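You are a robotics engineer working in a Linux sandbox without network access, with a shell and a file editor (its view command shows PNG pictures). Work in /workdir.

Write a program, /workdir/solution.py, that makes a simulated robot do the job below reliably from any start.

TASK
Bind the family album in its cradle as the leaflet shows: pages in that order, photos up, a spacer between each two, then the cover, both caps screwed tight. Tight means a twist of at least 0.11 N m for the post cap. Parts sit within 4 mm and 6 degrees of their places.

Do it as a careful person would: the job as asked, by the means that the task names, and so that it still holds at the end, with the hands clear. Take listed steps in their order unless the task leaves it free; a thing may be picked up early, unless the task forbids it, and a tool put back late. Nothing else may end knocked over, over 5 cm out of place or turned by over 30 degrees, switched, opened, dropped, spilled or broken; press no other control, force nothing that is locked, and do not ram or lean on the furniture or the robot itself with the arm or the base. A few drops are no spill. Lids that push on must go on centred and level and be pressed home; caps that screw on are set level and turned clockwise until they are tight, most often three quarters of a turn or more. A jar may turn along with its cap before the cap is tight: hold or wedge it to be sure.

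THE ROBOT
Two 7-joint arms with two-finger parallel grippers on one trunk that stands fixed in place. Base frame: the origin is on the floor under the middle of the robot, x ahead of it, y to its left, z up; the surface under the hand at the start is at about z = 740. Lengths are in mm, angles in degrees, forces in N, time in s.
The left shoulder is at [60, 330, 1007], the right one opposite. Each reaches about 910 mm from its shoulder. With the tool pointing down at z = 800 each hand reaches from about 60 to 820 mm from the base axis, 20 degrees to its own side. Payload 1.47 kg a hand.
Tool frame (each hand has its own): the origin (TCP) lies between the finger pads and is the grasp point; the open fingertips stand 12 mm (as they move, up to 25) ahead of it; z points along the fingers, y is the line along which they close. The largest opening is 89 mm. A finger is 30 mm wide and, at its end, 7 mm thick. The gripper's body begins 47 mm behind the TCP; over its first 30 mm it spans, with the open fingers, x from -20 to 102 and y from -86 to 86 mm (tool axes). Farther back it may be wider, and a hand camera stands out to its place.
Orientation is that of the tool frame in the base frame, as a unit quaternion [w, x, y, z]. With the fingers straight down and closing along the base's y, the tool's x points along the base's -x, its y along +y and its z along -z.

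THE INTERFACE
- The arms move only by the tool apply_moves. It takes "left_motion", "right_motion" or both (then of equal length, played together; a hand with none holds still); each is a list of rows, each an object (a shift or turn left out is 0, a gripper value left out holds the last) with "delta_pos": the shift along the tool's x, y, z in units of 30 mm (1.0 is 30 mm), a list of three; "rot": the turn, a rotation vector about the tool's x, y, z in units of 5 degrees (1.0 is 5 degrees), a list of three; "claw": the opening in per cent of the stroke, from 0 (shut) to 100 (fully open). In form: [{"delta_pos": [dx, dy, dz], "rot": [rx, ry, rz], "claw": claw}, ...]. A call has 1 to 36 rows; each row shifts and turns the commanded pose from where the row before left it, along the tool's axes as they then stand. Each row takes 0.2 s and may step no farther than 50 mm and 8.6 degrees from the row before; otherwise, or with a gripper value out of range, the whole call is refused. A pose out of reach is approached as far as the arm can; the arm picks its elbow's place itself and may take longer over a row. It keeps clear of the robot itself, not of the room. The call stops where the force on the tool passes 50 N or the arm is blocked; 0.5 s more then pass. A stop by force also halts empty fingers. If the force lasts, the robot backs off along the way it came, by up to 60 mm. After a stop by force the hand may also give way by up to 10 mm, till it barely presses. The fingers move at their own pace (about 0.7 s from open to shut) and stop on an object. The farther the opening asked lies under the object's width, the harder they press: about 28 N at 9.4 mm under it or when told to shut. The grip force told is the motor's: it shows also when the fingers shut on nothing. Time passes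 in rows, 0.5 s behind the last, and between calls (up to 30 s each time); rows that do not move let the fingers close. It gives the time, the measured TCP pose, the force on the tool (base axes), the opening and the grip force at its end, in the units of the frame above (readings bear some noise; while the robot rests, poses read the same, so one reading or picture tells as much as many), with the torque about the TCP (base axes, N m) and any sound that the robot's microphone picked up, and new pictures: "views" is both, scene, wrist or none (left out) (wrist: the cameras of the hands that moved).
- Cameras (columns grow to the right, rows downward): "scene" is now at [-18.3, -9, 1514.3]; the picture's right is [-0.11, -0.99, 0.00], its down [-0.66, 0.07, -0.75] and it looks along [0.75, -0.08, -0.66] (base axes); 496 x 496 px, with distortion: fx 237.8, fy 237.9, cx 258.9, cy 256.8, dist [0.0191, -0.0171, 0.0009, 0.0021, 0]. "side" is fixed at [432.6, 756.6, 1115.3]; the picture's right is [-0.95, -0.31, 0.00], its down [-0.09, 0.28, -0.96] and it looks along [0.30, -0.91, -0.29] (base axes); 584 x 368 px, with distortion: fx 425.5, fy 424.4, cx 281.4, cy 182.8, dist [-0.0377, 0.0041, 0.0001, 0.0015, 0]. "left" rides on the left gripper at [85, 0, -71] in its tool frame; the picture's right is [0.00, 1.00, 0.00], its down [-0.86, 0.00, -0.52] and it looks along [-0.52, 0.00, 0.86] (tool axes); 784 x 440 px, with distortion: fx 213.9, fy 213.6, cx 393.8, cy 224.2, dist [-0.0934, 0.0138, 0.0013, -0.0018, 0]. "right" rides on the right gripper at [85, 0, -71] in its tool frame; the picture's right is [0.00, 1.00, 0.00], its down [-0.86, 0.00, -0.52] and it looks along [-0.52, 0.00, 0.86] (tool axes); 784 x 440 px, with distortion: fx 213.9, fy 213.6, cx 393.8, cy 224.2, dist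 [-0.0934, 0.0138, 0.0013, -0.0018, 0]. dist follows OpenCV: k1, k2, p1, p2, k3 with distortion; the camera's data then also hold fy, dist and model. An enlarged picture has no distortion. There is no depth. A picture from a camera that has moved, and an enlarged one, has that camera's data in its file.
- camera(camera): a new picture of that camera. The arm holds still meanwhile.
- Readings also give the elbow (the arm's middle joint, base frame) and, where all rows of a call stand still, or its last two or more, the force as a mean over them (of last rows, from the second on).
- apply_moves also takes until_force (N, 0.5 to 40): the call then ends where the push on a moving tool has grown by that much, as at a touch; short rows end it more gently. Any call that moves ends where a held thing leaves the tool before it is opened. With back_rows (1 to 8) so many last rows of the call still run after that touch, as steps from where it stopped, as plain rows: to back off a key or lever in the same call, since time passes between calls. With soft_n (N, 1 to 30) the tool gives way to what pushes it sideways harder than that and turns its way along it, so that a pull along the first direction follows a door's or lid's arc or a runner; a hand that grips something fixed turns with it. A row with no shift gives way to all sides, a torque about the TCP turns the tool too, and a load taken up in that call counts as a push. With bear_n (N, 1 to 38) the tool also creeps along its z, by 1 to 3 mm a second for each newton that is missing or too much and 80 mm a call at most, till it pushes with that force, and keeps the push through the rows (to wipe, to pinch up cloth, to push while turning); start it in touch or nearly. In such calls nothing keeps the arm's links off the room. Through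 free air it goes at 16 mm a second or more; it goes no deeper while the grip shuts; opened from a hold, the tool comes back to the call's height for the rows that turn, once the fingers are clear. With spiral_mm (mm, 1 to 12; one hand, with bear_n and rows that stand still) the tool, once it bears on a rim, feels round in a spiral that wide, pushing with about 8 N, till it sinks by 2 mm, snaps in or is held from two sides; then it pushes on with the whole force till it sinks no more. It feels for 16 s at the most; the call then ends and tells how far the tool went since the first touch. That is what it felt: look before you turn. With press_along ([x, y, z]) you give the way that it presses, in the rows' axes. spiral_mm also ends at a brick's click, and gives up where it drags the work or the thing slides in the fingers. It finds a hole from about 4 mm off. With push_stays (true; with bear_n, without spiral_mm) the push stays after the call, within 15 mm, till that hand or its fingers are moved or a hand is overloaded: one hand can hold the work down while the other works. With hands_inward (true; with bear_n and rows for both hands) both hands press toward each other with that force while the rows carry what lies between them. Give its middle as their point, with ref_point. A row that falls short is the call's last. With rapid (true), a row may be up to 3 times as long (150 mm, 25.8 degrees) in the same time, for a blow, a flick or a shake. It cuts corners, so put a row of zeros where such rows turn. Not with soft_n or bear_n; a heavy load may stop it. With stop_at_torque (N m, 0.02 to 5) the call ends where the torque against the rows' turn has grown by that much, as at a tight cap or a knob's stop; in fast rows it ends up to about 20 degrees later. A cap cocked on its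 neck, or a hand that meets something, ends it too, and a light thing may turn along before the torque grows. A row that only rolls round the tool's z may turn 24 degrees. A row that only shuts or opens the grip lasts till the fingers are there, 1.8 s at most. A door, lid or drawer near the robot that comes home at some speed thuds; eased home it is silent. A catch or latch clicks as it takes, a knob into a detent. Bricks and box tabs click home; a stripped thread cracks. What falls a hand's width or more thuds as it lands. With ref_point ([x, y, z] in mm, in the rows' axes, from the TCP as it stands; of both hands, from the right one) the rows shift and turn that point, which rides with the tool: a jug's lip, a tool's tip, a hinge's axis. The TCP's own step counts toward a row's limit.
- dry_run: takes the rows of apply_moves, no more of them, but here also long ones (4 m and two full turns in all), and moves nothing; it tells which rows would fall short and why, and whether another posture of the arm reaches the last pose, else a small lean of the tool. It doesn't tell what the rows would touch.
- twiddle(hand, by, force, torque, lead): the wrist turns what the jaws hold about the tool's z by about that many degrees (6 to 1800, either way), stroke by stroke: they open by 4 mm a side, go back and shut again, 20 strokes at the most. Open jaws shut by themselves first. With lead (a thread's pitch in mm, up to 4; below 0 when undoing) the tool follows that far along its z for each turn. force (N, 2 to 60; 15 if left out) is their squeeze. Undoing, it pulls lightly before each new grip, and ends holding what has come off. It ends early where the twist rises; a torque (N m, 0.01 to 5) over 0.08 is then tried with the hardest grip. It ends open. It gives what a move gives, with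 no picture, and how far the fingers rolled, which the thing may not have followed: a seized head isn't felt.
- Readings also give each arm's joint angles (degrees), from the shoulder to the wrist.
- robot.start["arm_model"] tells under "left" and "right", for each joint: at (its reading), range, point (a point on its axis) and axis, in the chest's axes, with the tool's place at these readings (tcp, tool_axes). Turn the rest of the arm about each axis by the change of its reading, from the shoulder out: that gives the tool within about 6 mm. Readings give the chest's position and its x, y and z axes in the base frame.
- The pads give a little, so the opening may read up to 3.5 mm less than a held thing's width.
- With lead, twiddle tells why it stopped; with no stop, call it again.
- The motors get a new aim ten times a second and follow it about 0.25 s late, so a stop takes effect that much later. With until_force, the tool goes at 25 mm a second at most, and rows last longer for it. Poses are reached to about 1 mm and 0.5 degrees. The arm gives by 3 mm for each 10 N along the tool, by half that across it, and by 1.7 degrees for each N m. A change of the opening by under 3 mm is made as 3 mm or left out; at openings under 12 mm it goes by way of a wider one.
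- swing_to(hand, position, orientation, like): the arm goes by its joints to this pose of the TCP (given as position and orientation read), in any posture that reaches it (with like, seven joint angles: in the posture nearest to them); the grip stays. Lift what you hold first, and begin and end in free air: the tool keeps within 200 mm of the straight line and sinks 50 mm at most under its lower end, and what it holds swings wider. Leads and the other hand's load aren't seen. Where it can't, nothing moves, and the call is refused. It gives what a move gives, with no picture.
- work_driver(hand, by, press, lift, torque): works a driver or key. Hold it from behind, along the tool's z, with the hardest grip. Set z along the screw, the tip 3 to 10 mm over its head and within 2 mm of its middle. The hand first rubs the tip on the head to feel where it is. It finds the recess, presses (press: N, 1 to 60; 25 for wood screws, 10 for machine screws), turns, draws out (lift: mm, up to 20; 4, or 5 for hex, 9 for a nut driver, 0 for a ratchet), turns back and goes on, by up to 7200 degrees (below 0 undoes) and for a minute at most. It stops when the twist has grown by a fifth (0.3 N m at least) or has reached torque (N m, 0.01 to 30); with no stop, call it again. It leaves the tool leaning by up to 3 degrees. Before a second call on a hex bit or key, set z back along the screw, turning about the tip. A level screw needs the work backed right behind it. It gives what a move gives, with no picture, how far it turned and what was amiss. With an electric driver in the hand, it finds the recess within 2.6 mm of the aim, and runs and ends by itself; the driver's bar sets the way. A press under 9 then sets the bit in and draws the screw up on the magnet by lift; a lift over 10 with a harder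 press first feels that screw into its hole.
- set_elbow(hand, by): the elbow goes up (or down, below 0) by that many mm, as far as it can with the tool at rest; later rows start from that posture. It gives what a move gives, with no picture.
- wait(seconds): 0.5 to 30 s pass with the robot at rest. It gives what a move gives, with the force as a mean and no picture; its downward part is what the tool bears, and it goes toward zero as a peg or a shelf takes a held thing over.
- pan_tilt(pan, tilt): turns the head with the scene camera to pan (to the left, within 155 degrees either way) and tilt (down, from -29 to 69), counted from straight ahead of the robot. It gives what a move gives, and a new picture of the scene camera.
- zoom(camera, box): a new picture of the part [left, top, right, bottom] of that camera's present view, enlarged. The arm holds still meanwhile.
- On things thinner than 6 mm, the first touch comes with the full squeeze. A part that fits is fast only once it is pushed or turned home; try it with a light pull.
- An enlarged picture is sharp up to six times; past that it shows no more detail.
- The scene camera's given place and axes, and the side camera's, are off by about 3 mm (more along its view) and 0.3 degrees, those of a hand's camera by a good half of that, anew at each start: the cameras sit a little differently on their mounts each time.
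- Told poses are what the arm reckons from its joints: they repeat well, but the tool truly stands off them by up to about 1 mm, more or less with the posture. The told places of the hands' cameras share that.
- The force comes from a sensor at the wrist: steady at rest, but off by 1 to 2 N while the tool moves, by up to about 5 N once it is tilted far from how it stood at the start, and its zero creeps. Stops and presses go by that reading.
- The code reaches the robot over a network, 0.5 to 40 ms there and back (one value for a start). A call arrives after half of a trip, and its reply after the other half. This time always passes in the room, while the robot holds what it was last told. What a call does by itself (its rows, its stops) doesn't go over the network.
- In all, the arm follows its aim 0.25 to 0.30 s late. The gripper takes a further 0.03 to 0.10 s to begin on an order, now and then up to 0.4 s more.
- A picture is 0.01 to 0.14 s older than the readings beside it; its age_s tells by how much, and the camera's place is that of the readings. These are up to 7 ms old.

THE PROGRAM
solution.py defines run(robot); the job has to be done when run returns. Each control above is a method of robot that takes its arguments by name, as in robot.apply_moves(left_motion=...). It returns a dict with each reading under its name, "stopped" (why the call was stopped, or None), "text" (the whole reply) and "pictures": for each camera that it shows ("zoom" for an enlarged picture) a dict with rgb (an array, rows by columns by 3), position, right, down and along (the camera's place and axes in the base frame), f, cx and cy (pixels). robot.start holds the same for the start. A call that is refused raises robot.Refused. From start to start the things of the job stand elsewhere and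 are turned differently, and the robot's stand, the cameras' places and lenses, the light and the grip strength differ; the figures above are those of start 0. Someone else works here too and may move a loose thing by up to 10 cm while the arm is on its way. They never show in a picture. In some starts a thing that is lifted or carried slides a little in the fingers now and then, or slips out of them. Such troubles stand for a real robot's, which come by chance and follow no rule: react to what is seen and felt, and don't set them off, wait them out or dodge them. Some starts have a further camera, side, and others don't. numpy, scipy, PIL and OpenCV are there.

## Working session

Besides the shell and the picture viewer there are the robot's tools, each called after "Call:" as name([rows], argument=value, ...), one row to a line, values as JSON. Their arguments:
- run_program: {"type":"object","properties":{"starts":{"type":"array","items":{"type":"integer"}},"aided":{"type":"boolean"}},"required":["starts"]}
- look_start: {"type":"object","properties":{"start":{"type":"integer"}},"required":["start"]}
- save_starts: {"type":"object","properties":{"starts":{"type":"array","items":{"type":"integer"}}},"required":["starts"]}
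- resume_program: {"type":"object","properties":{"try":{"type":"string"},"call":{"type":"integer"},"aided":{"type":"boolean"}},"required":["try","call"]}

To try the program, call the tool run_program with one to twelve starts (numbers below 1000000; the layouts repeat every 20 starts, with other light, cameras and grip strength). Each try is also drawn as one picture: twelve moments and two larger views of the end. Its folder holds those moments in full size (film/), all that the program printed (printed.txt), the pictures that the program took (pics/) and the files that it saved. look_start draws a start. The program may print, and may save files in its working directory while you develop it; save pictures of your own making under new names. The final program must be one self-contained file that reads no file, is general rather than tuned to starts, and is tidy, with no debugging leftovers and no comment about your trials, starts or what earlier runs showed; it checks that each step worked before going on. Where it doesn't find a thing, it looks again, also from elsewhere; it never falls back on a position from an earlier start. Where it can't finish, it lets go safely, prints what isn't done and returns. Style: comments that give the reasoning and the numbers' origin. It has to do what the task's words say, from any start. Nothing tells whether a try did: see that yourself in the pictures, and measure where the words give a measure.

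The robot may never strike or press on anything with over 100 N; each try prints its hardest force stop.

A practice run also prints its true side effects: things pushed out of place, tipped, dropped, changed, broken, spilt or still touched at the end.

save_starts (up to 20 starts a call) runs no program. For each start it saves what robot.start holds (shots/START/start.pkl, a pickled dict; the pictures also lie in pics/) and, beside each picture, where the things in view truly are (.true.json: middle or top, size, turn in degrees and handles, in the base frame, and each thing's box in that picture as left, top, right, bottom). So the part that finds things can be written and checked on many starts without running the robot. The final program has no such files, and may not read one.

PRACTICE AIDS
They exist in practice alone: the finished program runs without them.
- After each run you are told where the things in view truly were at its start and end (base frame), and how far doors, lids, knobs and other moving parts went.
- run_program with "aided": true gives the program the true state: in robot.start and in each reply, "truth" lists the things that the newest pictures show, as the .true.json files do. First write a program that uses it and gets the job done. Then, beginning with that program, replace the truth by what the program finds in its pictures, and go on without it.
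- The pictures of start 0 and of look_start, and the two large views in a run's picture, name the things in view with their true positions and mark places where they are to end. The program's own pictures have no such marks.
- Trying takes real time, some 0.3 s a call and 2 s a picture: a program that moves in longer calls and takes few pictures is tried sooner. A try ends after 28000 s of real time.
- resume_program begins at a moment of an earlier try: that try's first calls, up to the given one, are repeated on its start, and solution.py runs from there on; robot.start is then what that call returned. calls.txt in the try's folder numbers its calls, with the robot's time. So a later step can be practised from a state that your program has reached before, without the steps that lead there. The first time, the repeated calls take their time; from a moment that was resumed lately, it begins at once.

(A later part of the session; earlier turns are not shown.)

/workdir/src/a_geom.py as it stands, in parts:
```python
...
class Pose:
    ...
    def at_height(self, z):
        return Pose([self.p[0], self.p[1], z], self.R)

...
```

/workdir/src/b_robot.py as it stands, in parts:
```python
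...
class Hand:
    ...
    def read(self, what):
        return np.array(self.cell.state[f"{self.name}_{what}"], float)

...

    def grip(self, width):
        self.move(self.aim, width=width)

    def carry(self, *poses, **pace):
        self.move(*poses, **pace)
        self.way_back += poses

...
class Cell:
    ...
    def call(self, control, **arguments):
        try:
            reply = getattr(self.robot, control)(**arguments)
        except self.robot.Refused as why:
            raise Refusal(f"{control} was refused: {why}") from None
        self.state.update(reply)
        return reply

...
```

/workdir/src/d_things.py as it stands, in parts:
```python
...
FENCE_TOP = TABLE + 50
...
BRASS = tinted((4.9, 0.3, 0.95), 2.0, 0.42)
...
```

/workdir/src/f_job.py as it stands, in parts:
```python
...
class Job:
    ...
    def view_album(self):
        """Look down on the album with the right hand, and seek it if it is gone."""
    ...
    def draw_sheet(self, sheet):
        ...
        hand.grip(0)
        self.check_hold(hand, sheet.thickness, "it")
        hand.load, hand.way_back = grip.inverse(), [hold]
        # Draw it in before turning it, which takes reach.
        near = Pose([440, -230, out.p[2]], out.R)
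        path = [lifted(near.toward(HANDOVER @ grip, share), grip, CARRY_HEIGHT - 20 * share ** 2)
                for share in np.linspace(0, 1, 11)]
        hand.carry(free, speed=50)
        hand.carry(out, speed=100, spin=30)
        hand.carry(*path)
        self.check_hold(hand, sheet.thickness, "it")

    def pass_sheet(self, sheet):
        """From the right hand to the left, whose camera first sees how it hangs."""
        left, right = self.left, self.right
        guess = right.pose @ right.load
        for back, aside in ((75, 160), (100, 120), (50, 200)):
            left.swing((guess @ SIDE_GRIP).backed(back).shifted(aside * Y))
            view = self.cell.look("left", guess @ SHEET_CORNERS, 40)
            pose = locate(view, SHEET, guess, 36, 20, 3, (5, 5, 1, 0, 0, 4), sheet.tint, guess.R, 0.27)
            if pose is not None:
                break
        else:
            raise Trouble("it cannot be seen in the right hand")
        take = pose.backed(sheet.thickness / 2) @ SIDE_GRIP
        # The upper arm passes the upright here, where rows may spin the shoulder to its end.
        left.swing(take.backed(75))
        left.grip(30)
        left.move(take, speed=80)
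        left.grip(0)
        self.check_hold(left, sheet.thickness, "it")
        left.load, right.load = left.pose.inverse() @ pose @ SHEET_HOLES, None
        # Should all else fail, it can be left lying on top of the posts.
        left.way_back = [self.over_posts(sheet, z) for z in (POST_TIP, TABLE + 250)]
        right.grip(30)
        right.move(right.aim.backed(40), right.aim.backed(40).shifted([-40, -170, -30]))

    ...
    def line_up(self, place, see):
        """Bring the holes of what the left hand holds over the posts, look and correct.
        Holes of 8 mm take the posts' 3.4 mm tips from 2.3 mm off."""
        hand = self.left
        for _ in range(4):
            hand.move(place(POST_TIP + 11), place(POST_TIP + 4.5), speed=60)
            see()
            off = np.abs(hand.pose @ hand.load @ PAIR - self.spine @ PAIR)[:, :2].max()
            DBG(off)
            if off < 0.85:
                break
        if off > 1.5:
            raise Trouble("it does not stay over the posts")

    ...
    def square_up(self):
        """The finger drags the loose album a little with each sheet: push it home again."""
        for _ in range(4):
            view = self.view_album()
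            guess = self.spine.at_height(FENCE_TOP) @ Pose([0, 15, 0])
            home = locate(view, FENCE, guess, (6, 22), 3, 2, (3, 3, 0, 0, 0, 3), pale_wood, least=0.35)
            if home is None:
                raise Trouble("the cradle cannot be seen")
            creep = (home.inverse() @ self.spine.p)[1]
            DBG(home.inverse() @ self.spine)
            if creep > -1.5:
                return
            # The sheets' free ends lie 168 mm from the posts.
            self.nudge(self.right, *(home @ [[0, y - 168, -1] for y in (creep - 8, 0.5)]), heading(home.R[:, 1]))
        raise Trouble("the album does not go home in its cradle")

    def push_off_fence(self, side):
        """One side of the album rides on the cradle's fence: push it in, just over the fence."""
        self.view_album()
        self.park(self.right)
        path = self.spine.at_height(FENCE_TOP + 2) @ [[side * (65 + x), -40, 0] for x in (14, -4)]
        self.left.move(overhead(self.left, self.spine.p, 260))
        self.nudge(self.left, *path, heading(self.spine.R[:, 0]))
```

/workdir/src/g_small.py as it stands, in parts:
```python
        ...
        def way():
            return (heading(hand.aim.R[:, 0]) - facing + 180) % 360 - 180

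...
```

```bash
cd /workdir && cat src/g_small.py src/dev.py src/res.py mk.sh lg.sh; cat stats.py | head -60
```

```text
    # ------------------------------------------------------------ spacers and caps

    def support(self, point):
        """The height of what lies under a point: the album, the tray's floor or the table."""
        x, y, _ = self.spine.inverse() @ point
        if abs(x) < 70 and -168 < y < 20:
            return self.stack_top
        if np.abs((self.tray.inverse() @ point)[:2]).max() < 100:
            return TRAY_FLOOR
        return TABLE

    def lookouts(self):
        """Where to look for a small part: the tray, then the table all round.  After
        trouble the album comes first, since nothing may be left lying on it."""
        album = self.spine.at_height(self.stack_top) @ [0, -50, 0]
        if self.again:
            yield album
        yield self.tray.p
        for view in itertools.islice(self.overviews(), 2):
            self.tray = self.see_tray(view) or self.tray
            yield self.tray.p
        for x, y in ((-130, 120), (-130, 330), (60, 420), (60, 140), (-130, -80)):
            yield np.array([album[0] + x, album[1] + y, TABLE])

    def find_parts(self, finder):
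        """Look down with the left hand, spot by spot, till the finder sees parts."""
        hand = self.left
        if self.again:
            self.view_album()
        self.park(self.right)
        for spot in self.lookouts():
            lookout = overhead(hand, spot, 260)
            if hand.aim.R[2, 2] > -0.6:
                self.park(hand)
            hand.rise(lookout.p[2])
            hand.move(lookout, width=STROKE)
            view = self.cell.look("left", spot, 170)
            found = finder(view, spot)
            if found:
                if np.linalg.norm((found[0].p - self.tray.p)[:2]) < 200:
                    tray = locate(view, TRAY, self.tray, 100, 30, 4, (4, 4, 0, 0, 0, 3), pale_wood)
                    self.tray = tray or self.tray
                return found
        raise Trouble("it cannot be found")

    def roomiest(self, grasps, width, held, others):
        """Of grasps in their order of liking, the first that keeps 3 mm off the tray's rim
        and rails and off other parts; after trouble, farther."""
        rim = [(-97, s, 97, s) for s in (-97, 97)] + [(s, -97, s, 97) for s in (-97, 97)]
        rails = [(x, -94, x, 94) for x in RAILS]
        obstacles = rods(self.tray, 3, *rim) + rods(self.tray, 4, *rails) + others
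        return max(grasps, key=lambda grasp: min(room(grasp, width, held, obstacles), 3 + self.again))

    def pick(self, part, grasp, width, least_depth):
        """Take a small part with the left hand; tells how deep its fingers got."""
        hand = self.left
        hand.move(grasp.shifted(14 * Z), speed=80)
        if hand.move(grasp, until_force=4):
            hand.move(hand.aim.shifted(3 * Z), hand.aim.shifted(0.3 * Z))
        depth = part.p[2] - (hand.pose @ [[-15, 0, TIP], [15, 0, TIP]])[:, 2].min()
        DBG(depth)
        if depth < least_depth:
            raise Trouble("the fingers met something beside it")
        hand.grip(0)
        self.check_hold(hand, width, "it")
        hand.load, hand.way_back = hand.pose.inverse() @ part, [hand.aim]
        hand.carry(hand.aim.shifted(25 * Z), speed=60)
        hand.rise(POST_TIP + 60)
        hand.way_back.append(hand.aim)
        self.check_hold(hand, width, "it")
        return depth

    def see_spacers(self, view, spot):
        """Grey bars; their holes tell them from the fingers and from shadows."""
        found = []
        for score, pose in scan(view, STRIP, Pose(spot + SPACER * Z), 170, 2.5, spread(90, 2.5), GREY, count=6):
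            pose, share = refine(view, STRIP, pose, (3, 3, 6, 0, 0, 3), 5, GREY)
            DBG(score, share, pose, scan(view, HOLES, pose, 2, 0.7)[0][0])
            if score > 0.35 and share > 0.75 and scan(view, HOLES, pose, 2, 0.7)[0][0] > 0.56:
                found.append(Pose(pose.p, turn(Z, (heading(pose.R[:, 0]) + 90) % 180 - 90)))
        return found

    def take_spacer(self):
        hand = self.left
        strip, *others = self.find_parts(self.see_spacers)
        others = [rod for other in others for rod in rods(other, SPACER_WIDTH / 2, (-58, 0, 58, 0))]

        def grasp(lean, shift=0):
            """Deep between the tray's rails, or else down to whatever it lies on."""
            point = strip @ [shift, 0, 0]
            point[2] = max(point[2] - SPACER - 7.5, self.support(point) + 0.3)
            return pinch(point, heading(strip.R[:, 0]), lean)

        lean = hand.least_lean(grasp, lambda lean: pinch(self.spine.p + 15 * Z, heading(self.spine.R[:, 0]), lean))
        hand.move(grasp(lean).shifted([-20, 0, 45]), width=36)
        view = self.cell.look("left", strip @ STRIP.rim, 20)
        strip = locate(view, HOLED_STRIP, strip, 12, 4, 1.5, (3, 3, 5, 0, 4, 3), GREY, least=0.35)
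        if strip is None:
            raise Trouble("it has moved")
        on_rails = np.abs((strip @ PAIR)[:, 2] - RAIL_TOP - SPACER).max() < 2.5
        if on_rails:
            strip = upright(strip, RAIL_TOP + SPACER)
        grasps = [grasp(lean, shift) for shift in sorted(spread(24, 3), key=abs)]
        best = self.roomiest(grasps, 36, SPACER_WIDTH, others)
        if self.pick(strip, best, SPACER_WIDTH, 1.5) > 6:
            if on_rails:
                self.vacant = self.tray.inverse() @ strip
        elif self.vacant is not None:
            place = self.tray @ Pose([RAILS.mean(), self.vacant.p[1], SPACER]) @ hand.load.inverse()
            hand.way_back = [place, place.shifted(12 * Z), place.at_height(hand.aim.p[2])]
            raise Trouble("it is held by the very tips, and goes back on the rails for a deeper grip")

    def see_held_spacer(self, reach):
        hand = self.left
        guess = hand.pose @ hand.load
        view = self.cell.look("left", guess @ STRIP.rim, 12)
        found = locate(view, HOLED_STRIP, guess, (reach, 2), 0, 1, (3, 1, 3, 0, 4, 1), GREY, guess.R, 0.3)
        if found is None:
            raise Trouble("it cannot be seen in the hand")
        hand.load = hand.pose.inverse() @ found

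    def add_spacer(self):
        hand = self.left

        def place(z, x=0, y=0):
            return self.spine.at_height(z + SPACER) @ Pose([x, y, 0]) @ hand.load.inverse()

        if self.let_go:
            self.let_go = False   # if this second look fails too, it is taken up again
            hand.move(overhead(hand, self.spine.p, 200), width=STROKE)
        else:
            self.take_spacer()
            lookout = place(POST_TIP + 30, -60, 24)
            hand.carry(lookout)
            self.see_posts("left", 12)
            self.see_held_spacer(10)
            self.line_up(place, lambda: self.see_held_spacer(5))
            # The fingertips stand up to 8 mm below it.
            goal = place(self.stack_top + 9)
            touched = hand.move(goal, speed=15, until_force=3)
            DBG(touched, hand.pose.p - goal.p)
            if hand.pose.p[2] > place(POST_TIP - 2).p[2]:
                raise Trouble("it does not go over the posts")
            self.check_hold(hand, SPACER_WIDTH, "it")
            hand.load, self.let_go = None, True
            hand.grip(SPACER_WIDTH + 5)
            hand.move(hand.aim.shifted(30 * Z), speed=80)
            hand.move(lookout.shifted(-14 * Y), width=60)
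        self.check_stack(hand, STRIP, SPACER, GREY)

    def see_caps(self, view, spot):
        found = []
        top = self.support(spot) + CAP_HEIGHT
        for score, pose in scan(view, CAP, Pose(spot).at_height(top), 170, 2.5, tint=BRASS, count=4, apart=17):
            pose, share = refine(view, CAP, pose, (3, 3, 0, 0, 0, 0), 4, BRASS)
            ray = pose.p - view.pose.p
            # On the cover it would lie higher, and so nearer to the camera.
            point = next(point for z in (self.stack_top, TRAY_FLOOR, TABLE)
                         for point in [view.pose.p + ray * (z + CAP_HEIGHT - view.pose.p[2]) / ray[2]]
                         if self.support(point) >= z)
            DBG(score, share, point)
            bound = any(np.linalg.norm((self.spine @ PAIR[i] - point)[:2]) < 12 for i in self.capped)
            if score > 0.45 and share > 0.65 and not bound:
                found.append(Pose(point))
        return found

    def see_cap_face(self, guess, reach):
        view = self.cell.look("left", guess.p, reach + 16)
        cap = locate(view, CAP, guess, reach, 0, 1, (2, 2, 0, 0, 0, 0), BRASS)
        if cap is None:
            raise Trouble("it is not where it was")
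        return refine(view, CAP_FACE, cap, (1, 1, 0, 0, 0, 0), 1, BRASS)[0]

    def turning_lean(self, post):
        facing = self.left.azimuth(post)
        return self.left.least_lean(*[lambda lean, way=way: pinch(post, facing + way, lean, 8) for way in (-45, 45)])

    def find_upright_cap(self):
        """A cap that stands bore down, and the other one as an obstacle.  From above, one
        that has fallen shows its bore or its oblong side; it is tipped on till it stands."""
        hand = self.left
        for _ in range(6):
            cap, *others = self.find_parts(self.see_caps)
            others = [rod for other in others for rod in rods(other, CAP_WIDTH / 2, (0, 0, 0, 0))]
            hand.move(overhead(hand, cap.p, 200))
            view = self.cell.look("left", cap.p, 30)
            round_, face = scan(view, CAP, cap, 8, 0.7, tint=BRASS)[0]
            oblong, side = scan(view, CAP_SIDE, cap, 8, 1, spread(90, 5), BRASS)[0]
            bore = scan(view, BORE, face, 1, 0.5)[0][0]
            DBG(round_, oblong, bore, face, side)
            if max(round_, oblong) < 0.4:
                raise Trouble("it has moved")
            if oblong > round_:
                self.tumble(side, (0, 180, 90, -90), others, lying=True)
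            elif bore > 0.45:
                self.tumble(Pose(face.p, self.tray.R), sorted(spread(90, 15), key=abs), others)
            else:
                return face, others
        raise Trouble("it does not come to stand bore down")

    def tumble(self, cap, ways, others, lying=False):
        """Take a cap, tip it forward by 75 degrees (its balance is at 61) and set it down on
        the tray's free floor.  One that lies wedged is taken by its faces and only moved there."""
        hand = self.left
        foot = cap.at_height(self.support(cap.p) + 0.5).p
        facing = hand.azimuth(foot)
        ways = [way for way in np.add(ways, heading(cap.R[:, 0])) if level(way) @ level(facing) > -0.5]

        def grasp(way, ahead):
            lean = hand.least_lean(lambda lean: pinch(foot, way, lean, ahead), least=-10)
            return pinch(foot, way, lean, ahead)

        best = self.roomiest([grasp(way, ahead) for way in ways for ahead in (6, 12, 0, -12)],
                             32, CAP_HEIGHT if lying else CAP_WIDTH, others)
        hand.move(best.shifted(50 * Z), width=32)
        by_faces = lying and abs(best.R[:, 1] @ cap.R[:, 0]) > 0.7
        self.pick(cap, best, CAP_HEIGHT if by_faces else CAP_WIDTH, 6)
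        middle = best.inverse() @ (foot + ((CAP_WIDTH if lying else CAP_HEIGHT) / 2 - 0.5) * Z)
        spots = self.tray.at_height(TRAY_FLOOR + 11.5) @ [[-52, y, 0] for y in (0, 45, -45)]
        spot = max(spots, key=lambda spot: min([60] + [np.linalg.norm(spot[:2] - rod[0]) for rod in others]))
        along = heading(self.tray.R[:, 0])
        tipped = downward(along + 90) if by_faces else downward(along, 65)
        place = Pose(spot - tipped @ middle, tipped)
        hand.carry(place.shifted(80 * Z), place.shifted(25 * Z))
        hand.move(place, until_force=3)
        hand.load = None
        hand.grip(hand.width + 8)
        hand.move(hand.aim.shifted(45 * Z), pinch(spot + 130 * Z, along, 10), speed=120)
        self.park(hand)

    def take_cap(self, post):
        """The cap sits 8 mm behind the fingers' middle, where there is room for that."""
        hand = self.left
        cap, others = self.find_upright_cap()
        along = hand.azimuth(cap.p) if self.support(cap.p) != TRAY_FLOOR else heading(self.tray.R[:, 0])

        def grasp(lean, way=0, ahead=8):
            return pinch(cap.p - (CAP_HEIGHT - 3) * Z, along + way, lean, ahead)

        def best():
            return self.roomiest([grasp(lean, way, ahead) for way in sorted(spread(90, 15), key=abs)
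                                  for ahead in (8, 11, 0, -8, -11)], 32, CAP_WIDTH, others)

        lean = max(self.turning_lean(post), hand.least_lean(grasp))
        hand.move(best().shifted(40 * Z - 10 * level(along)), width=32)
        cap = self.see_cap_face(cap, 8)
        grasp = best()
        self.pick(Pose(cap.p, turn(Z, heading(grasp.R[:, 0]))), grasp, CAP_WIDTH, 5)

    def see_held_cap(self):
        """It can only slide down between the pads, which its bearing from the camera shows."""
        hand = self.left
        guess = hand.pose @ hand.load
        found = locate(self.cell.look("left", guess.p, 22), CAP_FACE, guess, (6, 1.5), 0, 0.7,
                       (0, 1, 2, 0, 0, 0), BRASS, guess.R[:, ::-1], 0.4)
        if found is None or (hand.pose.inverse() @ found.p)[2] > TIP - 1:
            raise Trouble("it has slid in the fingers")
        hand.load = hand.pose.inverse() @ found

    def set_cap(self, index):
        """The cap's bore takes the post from about 1 mm off and then sinks by 2.5 to 4.5 mm.
        A first touch beside the bore tells the tip's height; then feel for the bore."""
        hand = self.left
        facing = turn(Z, hand.azimuth(self.spine @ PAIR[index]))

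        def place(z, off):
            post = Pose(self.spine @ PAIR[index] + facing @ off, facing)
            return post.at_height(z + CAP_HEIGHT) @ hand.load.inverse()

        def touch(off):
            """Where the cap's top comes to rest."""
            hand.move(hand.aim.at_height(place(POST_TIP + 4, off).p[2]), place(POST_TIP + 3, off), speed=60)
            hand.move(place(POST_TIP - 7, off), speed=10, until_force=2.5)
            self.see_held_cap()
            return (hand.pose @ hand.load).p

        hand.carry(place(POST_TIP + 25, -50 * X))
        self.see_posts("left", 8, PAIR[index:index + 1])
        self.see_held_cap()
        hand.move(place(POST_TIP + 12, 5.5 * Y))
        on_tip = touch(5.5 * Y)[2]   # off toward a pad, where the push cannot tilt it
        high = on_tip - POST_TIP - CAP_HEIGHT
        DBG(high)
        if abs(high) > 3:
            self.riding = np.sign(PAIR[index, 0]) * (high > 0)
            raise Trouble(f"its post was felt {high:+.0f} mm off the right height")
        rings = [radius * level(way) for radius in (1.3, 2.4) for way in (180, 0, 120, 300, 60, 240)]
        for off in [0 * X] + rings:
            cap = touch(off - 0.6 * X)   # the view from beyond the post errs about so much
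            DBG(off, on_tip - cap[2], cap - self.spine @ PAIR[index])
            if 1.5 < on_tip - cap[2] < 6:
                hand.load, self.let_go = None, True
                return cap
        raise Trouble("it does not go on its post")

    def add_cap(self, index):
        hand = self.left
        post = self.spine @ PAIR[index]
        if self.let_go:
            self.let_go = False   # unless it is still there, it has to be fetched again
            self.view_album()
            self.park(self.right)
            top = (self.spine @ Pose(PAIR[index])).at_height(SHOULDER + CAP_HEIGHT + 1.5)
            hand.move(overhead(hand, top.p, 200), width=CAP_WIDTH + 8)
            axis, self.let_go = self.see_cap_face(top, 5).p, True
            hand.move(pinch(axis + 10 * Z, hand.azimuth(post), self.turning_lean(post), 8))
        else:
            if self.riding:
                side, self.riding = self.riding, 0
                self.push_off_fence(side)
            self.take_cap(post)
            axis = self.set_cap(index)
        self.tighten(axis)
        self.capped.append(index)
        hand.move(hand.aim.shifted(40 * Z), speed=80)

    def tighten(self, axis):
        """Turn clockwise, stroke by stroke, till the twist passes 0.125 N m twice running."""
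        hand = self.left
        facing, lean = hand.azimuth(axis), self.turning_lean(Pose(axis).at_height(POST_TIP).p)
        axis = Pose(axis).at_height(self.stack_top + 3.5).p

        def stroke(start, end):
            ways = np.linspace(start, end, int(abs(end - start) / 8) + 2)
            return [pinch(axis, facing + way, lean, 8) for way in ways]

        def way():
            return (heading(hand.aim.R[:, 0]) - facing + 180) % 360 - 180

        half = 60 if max(hand.stretch(pose) for pose in stroke(60, -60)) < EASY_STRETCH + 5 else 45
        stopped = False
        for count in range(30):   # the thread takes a good four turns
            hand.grip(CAP_WIDTH + 8)
            hand.move(*stroke(way(), half), spin=43)
            hand.grip(0)
            self.check_hold(hand, CAP_WIDTH, "it")
            before, stopped = stopped, hand.move(*stroke(half, -half)[1:], spin=43, stop_at_torque=0.125)
            DBG(count, stopped, way(), hand.read("ft_force"))
            if before and stopped and way() > half - 35:
                # The pads slide at 0.14 to 0.2 N m, so a last short pull cannot overdo it.
                hand.move(*stroke(way(), way() - 25)[1:], spin=43)
                hand.grip(CAP_WIDTH + 8)
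                return
        raise Trouble("it does not get tight")


def run(robot):
    job = Job(robot)
    steps = [("reading the leaflet and finding the album", job.get_ready), ("page 1", job.add_sheet)]
    for page in (2, 3, 4):
        steps += [(f"spacer {page - 1}", job.add_spacer), (f"page {page}", job.add_sheet)]
    # The far cap comes first: the hand reaches over the near post to turn it.
    steps += [("the cover", job.add_sheet), ("squaring the album in its cradle", job.square_up),
              ("the far cap", lambda: job.add_cap(1)), ("the near cap", lambda: job.add_cap(0)),
              ("the last check of the album's place", job.square_up)]
    while steps and job.attempt(*steps[0]):
        steps.pop(0)
    job.clear()
    print("Not done: " + "; ".join(name for name, _ in steps) if steps else "The album is bound.")

# ---- development hooks
import pickle as _pk, sys as _sys
np.set_printoptions(precision=2,suppress=True,linewidth=170)
_N=[0]; _look=Cell.look; _call=Cell.call
def _look2(self,camera,points,margin):
    v=_look(self,camera,points,margin); _N[0]+=1
    tag='%03d_%s'%(_N[0],globals().get('TAG') or _sys._getframe(1).f_code.co_name); globals()['TAG']=None
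    cv2.imwrite(tag+'.jpg',v.rgb[:,:,::-1],[1,95])
    _pk.dump(dict(pic=self.state['pictures']['zoom'],points=np.array(points),pose=(v.pose.p,v.pose.R),camera=camera,state={k:x for k,x in self.state.items() if k not in('pictures','arm_model','text')}),open(tag+'.pkl','wb'))
    v.tag=tag
    return v
Cell.look=_look2
_LOG=open('log.txt','w'); _C=[0]
def _call2(self,control,**a):
    _C[0]+=1
    r=_call(self,control,**a)
    h=a.get('hand') or ('left' if 'left_motion' in a else 'right' if 'right_motion' in a else None)
    if h:
        s=self.state; f=_sys._getframe(1); names=[]
        while f and len(names)<3:
            if f.f_code.co_name not in('move','grip'): names.append('%s:%d'%(f.f_code.co_name,f.f_lineno))
            f=f.f_back
        _LOG.write('%d t%.0f %s %s p%s q%s F%s T%s w%.1f g%.0f %s %s %s\n'%(_C[0],s['time'],h[0],names[0]+'<'+names[1],s[h+'_position'],[round(x) for x in s[h+'_joint angles']],s[h+'_ft_force'],s[h+'_ft_torque'],s[h+'_width'],s[h+'_grasp_force'],('like%s'%[round(x) for x in a['like']]) if 'like' in a else '',r['stopped'] or '',{k:v for k,v in r.items() if 'sound' in k or 'hear' in k} or '')); _LOG.flush()
    return r
Cell.call=_call2
def tag(t): globals()['TAG']=t
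def DBG(*a):
    f=_sys._getframe(1)
    _LOG.write('   #%d %s: %s\n'%(_N[0],f.f_code.co_name,' '.join('%.2f'%x if isinstance(x,(float,np.floating)) else ('p%s r%s'%(x.p,Rotation.from_matrix(x.R).as_rotvec(degrees=True).round(1)) if isinstance(x,Pose) else str(x)) for x in a))); _LOG.flush()

_ARM={'left': {'at': [35.34, -10.09, 4.09, 109.71, 0.73, 80.35, -140.74], 'range': [[-175.0, 175.0], [-116.0, 118.0], [-175.0, 175.0], [-3.0, 181.0], [-175.0, 175.0], [-95.0, 178.0], [-175.0, 175.0]], 'point': [[60.0, 330.0, 0.0], [60.0, 330.0, 0.0], [18.1, 359.7, 288.5], [58.0, 326.8, 297.6], [328.9, 104.2, 316.7], [328.9, 104.2, 316.7], [387.8, 56.1, 219.7]], 'axis': [[0.0, 0.0, -1.0], [0.5784, 0.8157, 0.0], [0.1429, -0.1013, -0.9845], [0.6343, 0.773, 0.0125], [-0.7635, 0.6237, 0.1675], [0.6327, 0.7744, -0.0001], [0.0, 0.0002, 1.0]], 'slides': [False, False, False, False, False, False, False], 'tcp': [387.8, 56.1, 69.9], 'tool_axes': [[-1.0, -0.0003, 0.0], [-0.0003, 1.0, -0.0002], [0.0, -0.0002, -1.0]]}, 'right': {'at': [-68.7, -30.0, 44.82, 126.85, 21.3, 76.41, 146.72], 'range': [[-175.0, 175.0], [-116.0, 118.0], [-175.0, 175.0], [-3.0, 181.0], [-175.0, 175.0], [-95.0, 178.0], [-175.0, 175.0]], 'point': [[60.0, -330.0, 0.0], [60.0, -330.0, 0.0], [6.8, -193.5, 253.7], [53.0, -210.1, 272.4], [361.1, -378.3, 261.9], [361.1, -378.3, 261.9], [424.6, -419.8, 164.8]], 'axis': [[0.0, 0.0, 1.0], [0.9317, 0.3633, 0.0], [-0.1817, 0.4659, 0.866], [0.4391, 0.8264, -0.3525], [0.813, -0.5325, -0.2355], [0.548, 0.8365, 0.0007], [-0.0001, 0.0009, -1.0]], 'slides': [False, False, False, False, False, False, False], 'tcp': [424.6, -419.7, 15.0], 'tool_axes': [[-1.0, -0.001, 0.0001], [-0.001, 1.0, 0.0009], [-0.0001, 0.0009, -1.0]]}}
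def resumed(robot):
    st=dict(robot.start); st['arm_model']=_ARM
    st['pictures']={c:robot.camera(camera=c)['pictures'][c] for c in ('scene','left','right')}
    class R:
        start=st
        def __getattr__(self,k): return getattr(robot,k)
    return Job(R())
def tr(job,*names):
    return [(t['name'],t.get('centre'),t.get('yaw'),t.get('size')) for t in job.cell.state.get('truth',[]) if any(n in t['name'] for n in names)]
cat src/a_geom.py src/b_robot.py src/c_see.py src/d_things.py src/e_holds.py src/f_job.py src/g_small.py src/dev.py $@ > solution.py; python -m pyflakes solution.py 2>/dev/null; python -c "import ast;ast.parse(open('solution.py').read())"
# lg.sh run from-pattern : compact log
awk -v p="$2" '$0~p{f=1} f' $1/log.txt | grep -v -e ' rise' -e ' swing' | sed 's/ q\[[^]]*\]//; s/<add_sheet:[0-9]*//; s/<run:[0-9]*//; s/(left hand): //; s/; the commanded.*//' | cut -c1-${3:-170}
import sys,re,glob,collections
D=collections.defaultdict(list)
for pat in sys.argv[1:]:
  for d in sorted(glob.glob(pat)):
    L=[l for l in open(d+'/log.txt') if l.lstrip().startswith('#')]
    for i,l in enumerate(L):
        m=re.match(r'\s+#(\d+) (locate: \w+|\w+): ?(?:\[)?([\d.]+),? ([\d.]+)',l) or re.match(r'\s+#(\d+) (locate: \w+) ([\d.]+) ([\d.]+)',l)
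        if m and m.group(2) not in('tighten','set_cap','see_rack'):
            D[m.group(2)].append((float(m.group(3)),float(m.group(4)),d.split('/')[-1].replace('_start','/')+'#'+m.group(1)))
for k,v in D.items():
    s=sorted(v); t=sorted(v,key=lambda x:x[1]); n=len(v)
    seen=set(); lo=[]
    for x in s:
        key=x[2].split('#')[0]
        if key not in seen: seen.add(key); lo.append('%.2f/%.2f %s'%x)
    print('%-24s n%d med %.2f | %s || share %s'%(k,n,s[n//2][0],'; '.join(lo[:5]),'; '.join('%.2f %s'%(x[1],x[2]) for x in t[:3])))
```

```bash
cd /workdir && cp -r src bak/src_045 && python - <<'E'
import re
def sub(f,a,b):
    s=open(f).read(); assert s.count(a)==1,(f,a,s.count(a)); open(f,'w').write(s.replace(a,b))
sub('src/b_robot.py','''    def grip(self, width):
''','''    def raise_elbow(self):
        """Rows may leave the elbow thrown inward, in the other arm's way."""
        with suppress(Refusal):
            self.cell.call("set_elbow", hand=self.name, by=200)

    def grip(self, width):
''')
sub('src/f_job.py','''        hand.carry(out, speed=100, spin=30)
        hand.carry(*path)
''','''        hand.carry(out, speed=100, spin=30)
        hand.raise_elbow()
        hand.carry(*path)
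''')
sub('src/f_job.py','''        left, right = self.left, self.right
        guess = right.pose @ right.load
''','''        left, right = self.left, self.right
        right.raise_elbow()
        guess = right.pose @ right.load
''')
sub('src/g_small.py','''(0, 1, 2, 0, 0, 0), BRASS, guess.R[:, ::-1], 0.4)''','''(0, 1, 2, 0, 0, 0), None, guess.R[:, ::-1], 0.4)''')
sub('src/f_job.py','for x in (14, -4)]','for x in (14, -7)]')
sub('src/f_job.py','if creep > -1.5:','if creep > -1.5 - 0.3 * pushes:')
sub('src/f_job.py','''        for _ in range(4):
            view = self.view_album()
            guess = self.spine.at_height(FENCE_TOP)''','''        for pushes in range(4):
            view = self.view_album()
            guess = self.spine.at_height(FENCE_TOP)''')
sub('src/f_job.py','for y in (creep - 8, 0.5)]','for y in (creep - 8, 1.5)]')
E
sh mk.sh; grep -n "square_up\|nudge" runs/045_start217/log.txt | cut -c1-200 | head -40
```

```text
339:288 t439 r view_album:898<square_up:1123 p[629.2, 62.6, 914.2] q[54, 30, -21, 100, 24, 22, -16] F[-1.4, -1.6, 0.7] T[0.17, -0.13, 0.04] w88.7 g0   
341:   #65 locate: square_up 0.78 1.00 p[660.13 148.27 790.  ] r[ 0.   0.  -0.1] moved p[ 1.97 -5.12  0.  ] r[ 0.   0.  -1.6]
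342:   #65 square_up: p[-1.68 -9.94 25.  ] r[0.  0.  1.6]
343:290 t442 r nudge:1114<square_up:1133 p[659.5, -53.5, 857.9] q[33, 45, -13, 71, 10, 65, -70] F[-0.4, 0.6, 0.2] T[-0.08, -0.06, -0.01] w70.0 g0   
344:291 t444 r nudge:1115<square_up:1133 p[659.5, -53.9, 812.9] q[33, 48, -12, 74, 10, 60, -70] F[-0.7, 0.1, 0.3] T[-0.01, -0.09, -0.01] w70.0 g0   
345:292 t447 r nudge:1117<square_up:1133 p[659.6, -35.5, 813.3] q[34, 50, -12, 70, 10, 61, -69] F[-1.1, -1.6, 0.7] T[0.02, -0.05, 0.07] w70.0 g0   
346:293 t448 r nudge:1118<square_up:1133 p[659.6, -53.8, 857.9] q[32, 44, -12, 71, 9, 65, -70] F[-0.3, 0.2, 0.4] T[-0.02, -0.04, 0.0] w70.0 g0   
348:295 t452 r view_album:898<square_up:1123 p[629.9, 62.0, 913.8] q[52, 30, -20, 100, 22, 22, -15] F[-1.4, -1.8, 1.2] T[0.18, -0.11, 0.05] w88.7 g0   
350:   #66 locate: square_up 0.79 1.00 p[659.61 149.14 790.  ] r[ 0.   0.  -0.1] moved p[ -0.37 -12.81   0.  ] r[ 0.   0.  -0.5]
351:   #66 square_up: p[ 0.39 -2.19 25.  ] r[0.  0.  0.5]
352:297 t454 r nudge:1114<square_up:1133 p[659.6, -45.3, 859.3] q[32, 46, -11, 69, 9, 66, -69] F[-0.7, 0.5, 0.5] T[-0.07, -0.09, -0.01] w70.0 g0   
353:298 t456 r nudge:1115<square_up:1133 p[659.1, -45.3, 812.8] q[32, 48, -11, 72, 9, 60, -69] F[-0.3, 0.2, 0.1] T[-0.02, -0.03, 0.0] w70.0 g0   
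354:299 t458 r nudge:1117<square_up:1133 p[659.4, -35.2, 813.4] q[33, 50, -10, 70, 9, 61, -68] F[-0.6, -0.7, 0.7] T[-0.05, -0.08, 0.01] w70.0 g1   
355:300 t460 r nudge:1118<square_up:1133 p[659.0, -45.2, 858.0] q[32, 45, -10, 70, 8, 66, -69] F[-0.6, 0.0, 0.3] T[0.0, -0.08, -0.01] w70.0 g0   
357:302 t463 r view_album:898<square_up:1123 p[630.3, 71.2, 913.9] q[52, 31, -19, 98, 21, 22, -14] F[-1.5, -0.9, 0.8] T[0.08, -0.13, 0.0] w88.7 g0   
359:   #67 locate: square_up 0.81 1.00 p[660.04 148.35 790.  ] r[ 0.   0.  -0.1] moved p[ -0.45 -13.34   0.  ] r[ 0.   0.  -0.2]
360:   #67 square_up: p[ 0.45 -1.66 25.  ] r[0.  0.  0.2]
361:304 t466 r nudge:1114<square_up:1133 p[660.0, -45.6, 858.2] q[32, 46, -10, 69, 8, 66, -69] F[-0.4, 0.1, 0.4] T[-0.02, -0.04, -0.01] w70.0 g0   
362:305 t468 r nudge:1115<square_up:1133 p[659.0, -45.6, 812.6] q[32, 48, -10, 72, 8, 60, -69] F[-0.6, 0.6, 0.4] T[-0.08, -0.06, -0.01] w70.0 g0   
363:306 t470 r nudge:1117<square_up:1133 p[659.7, -35.3, 813.4] q[32, 49, -9, 70, 8, 61, -68] F[-0.4, -0.4, 0.4] T[-0.03, -0.04, 0.03] w70.0 g0   
364:307 t471 r nudge:1118<square_up:1133 p[659.2, -45.7, 858.3] q[31, 45, -9, 70, 7, 66, -68] F[-0.7, 0.2, 0.7] T[-0.03, -0.09, -0.01] w70.0 g0   
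366:309 t476 r view_album:898<square_up:1123 p[631.3, 70.6, 912.7] q[51, 31, -18, 98, 20, 22, -14] F[-1.3, -1.1, 0.7] T[0.1, -0.12, 0.02] w88.7 g0   
368:   #68 locate: square_up 0.76 1.00 p[659.97 148.51 790.  ] r[ 0.   0.  -0.1] moved p[ -0.44 -13.43   0.  ] r[ 0.   0.  -0.2]
369:   #68 square_up: p[ 0.44 -1.56 25.  ] r[0.  0.  0.2]
370:311 t479 r nudge:1114<square_up:1133 p[660.0, -45.1, 858.1] q[30, 45, -8, 69, 6, 66, -68] F[-0.2, 0.2, 0.6] T[-0.01, -0.02, -0.01] w70.0 g0   
371:312 t481 r nudge:1115<square_up:1133 p[660.3, -45.1, 812.5] q[31, 48, -9, 72, 8, 60, -68] F[-0.3, 0.1, 0.5] T[-0.01, -0.02, 0.0] w70.0 g0   
372:313 t484 r nudge:1117<square_up:1133 p[659.6, -35.3, 813.1] q[32, 49, -9, 70, 8, 61, -67] F[0.4, -1.0, 0.4] T[-0.02, -0.03, -0.06] w70.0 g0   
373:314 t485 r nudge:1118<square_up:1133 p[659.4, -45.2, 857.5] q[31, 45, -9, 70, 7, 66, -68] F[-0.1, 0.1, 0.3] T[-0.02, 0.01, 0.0] w70.0 g0   
380:320 t499 r view_album:898<square_up:1123 p[632.2, 70.4, 923.3] q[10, 32, 29, 97, -30, 25, 20] F[-1.3, -1.0, 1.0] T[0.08, -0.09, 0.01] w88.7 g0   
382:   #69 locate: square_up 0.78 1.00 p[660.02 148.36 790.  ] r[ 0.  0. -0.] moved p[ -0.17 -14.14   0.  ] r[ 0.  0. -0.]
383:   #69 square_up: p[ 0.17 -0.86 25.  ] r[0. 0. 0.]
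588:485 t806 r view_album:898<square_up:1123 p[629.8, 75.0, 913.5] q[11, 33, 28, 97, -31, 25, 21] F[-1.2, -0.6, 1.3] T[0.04, -0.08, 0.0] w88.7 g0   
590:   #84 locate: square_up 0.76 1.00 p[659.46 148.86 790.  ] r[ 0.  0. -0.] moved p[ -0.46 -15.31   0.  ] r[0.  0.  0.3]
591:   #84 square_up: p[ 0.46  0.31 25.  ] r[ 0.   0.  -0.3]
```

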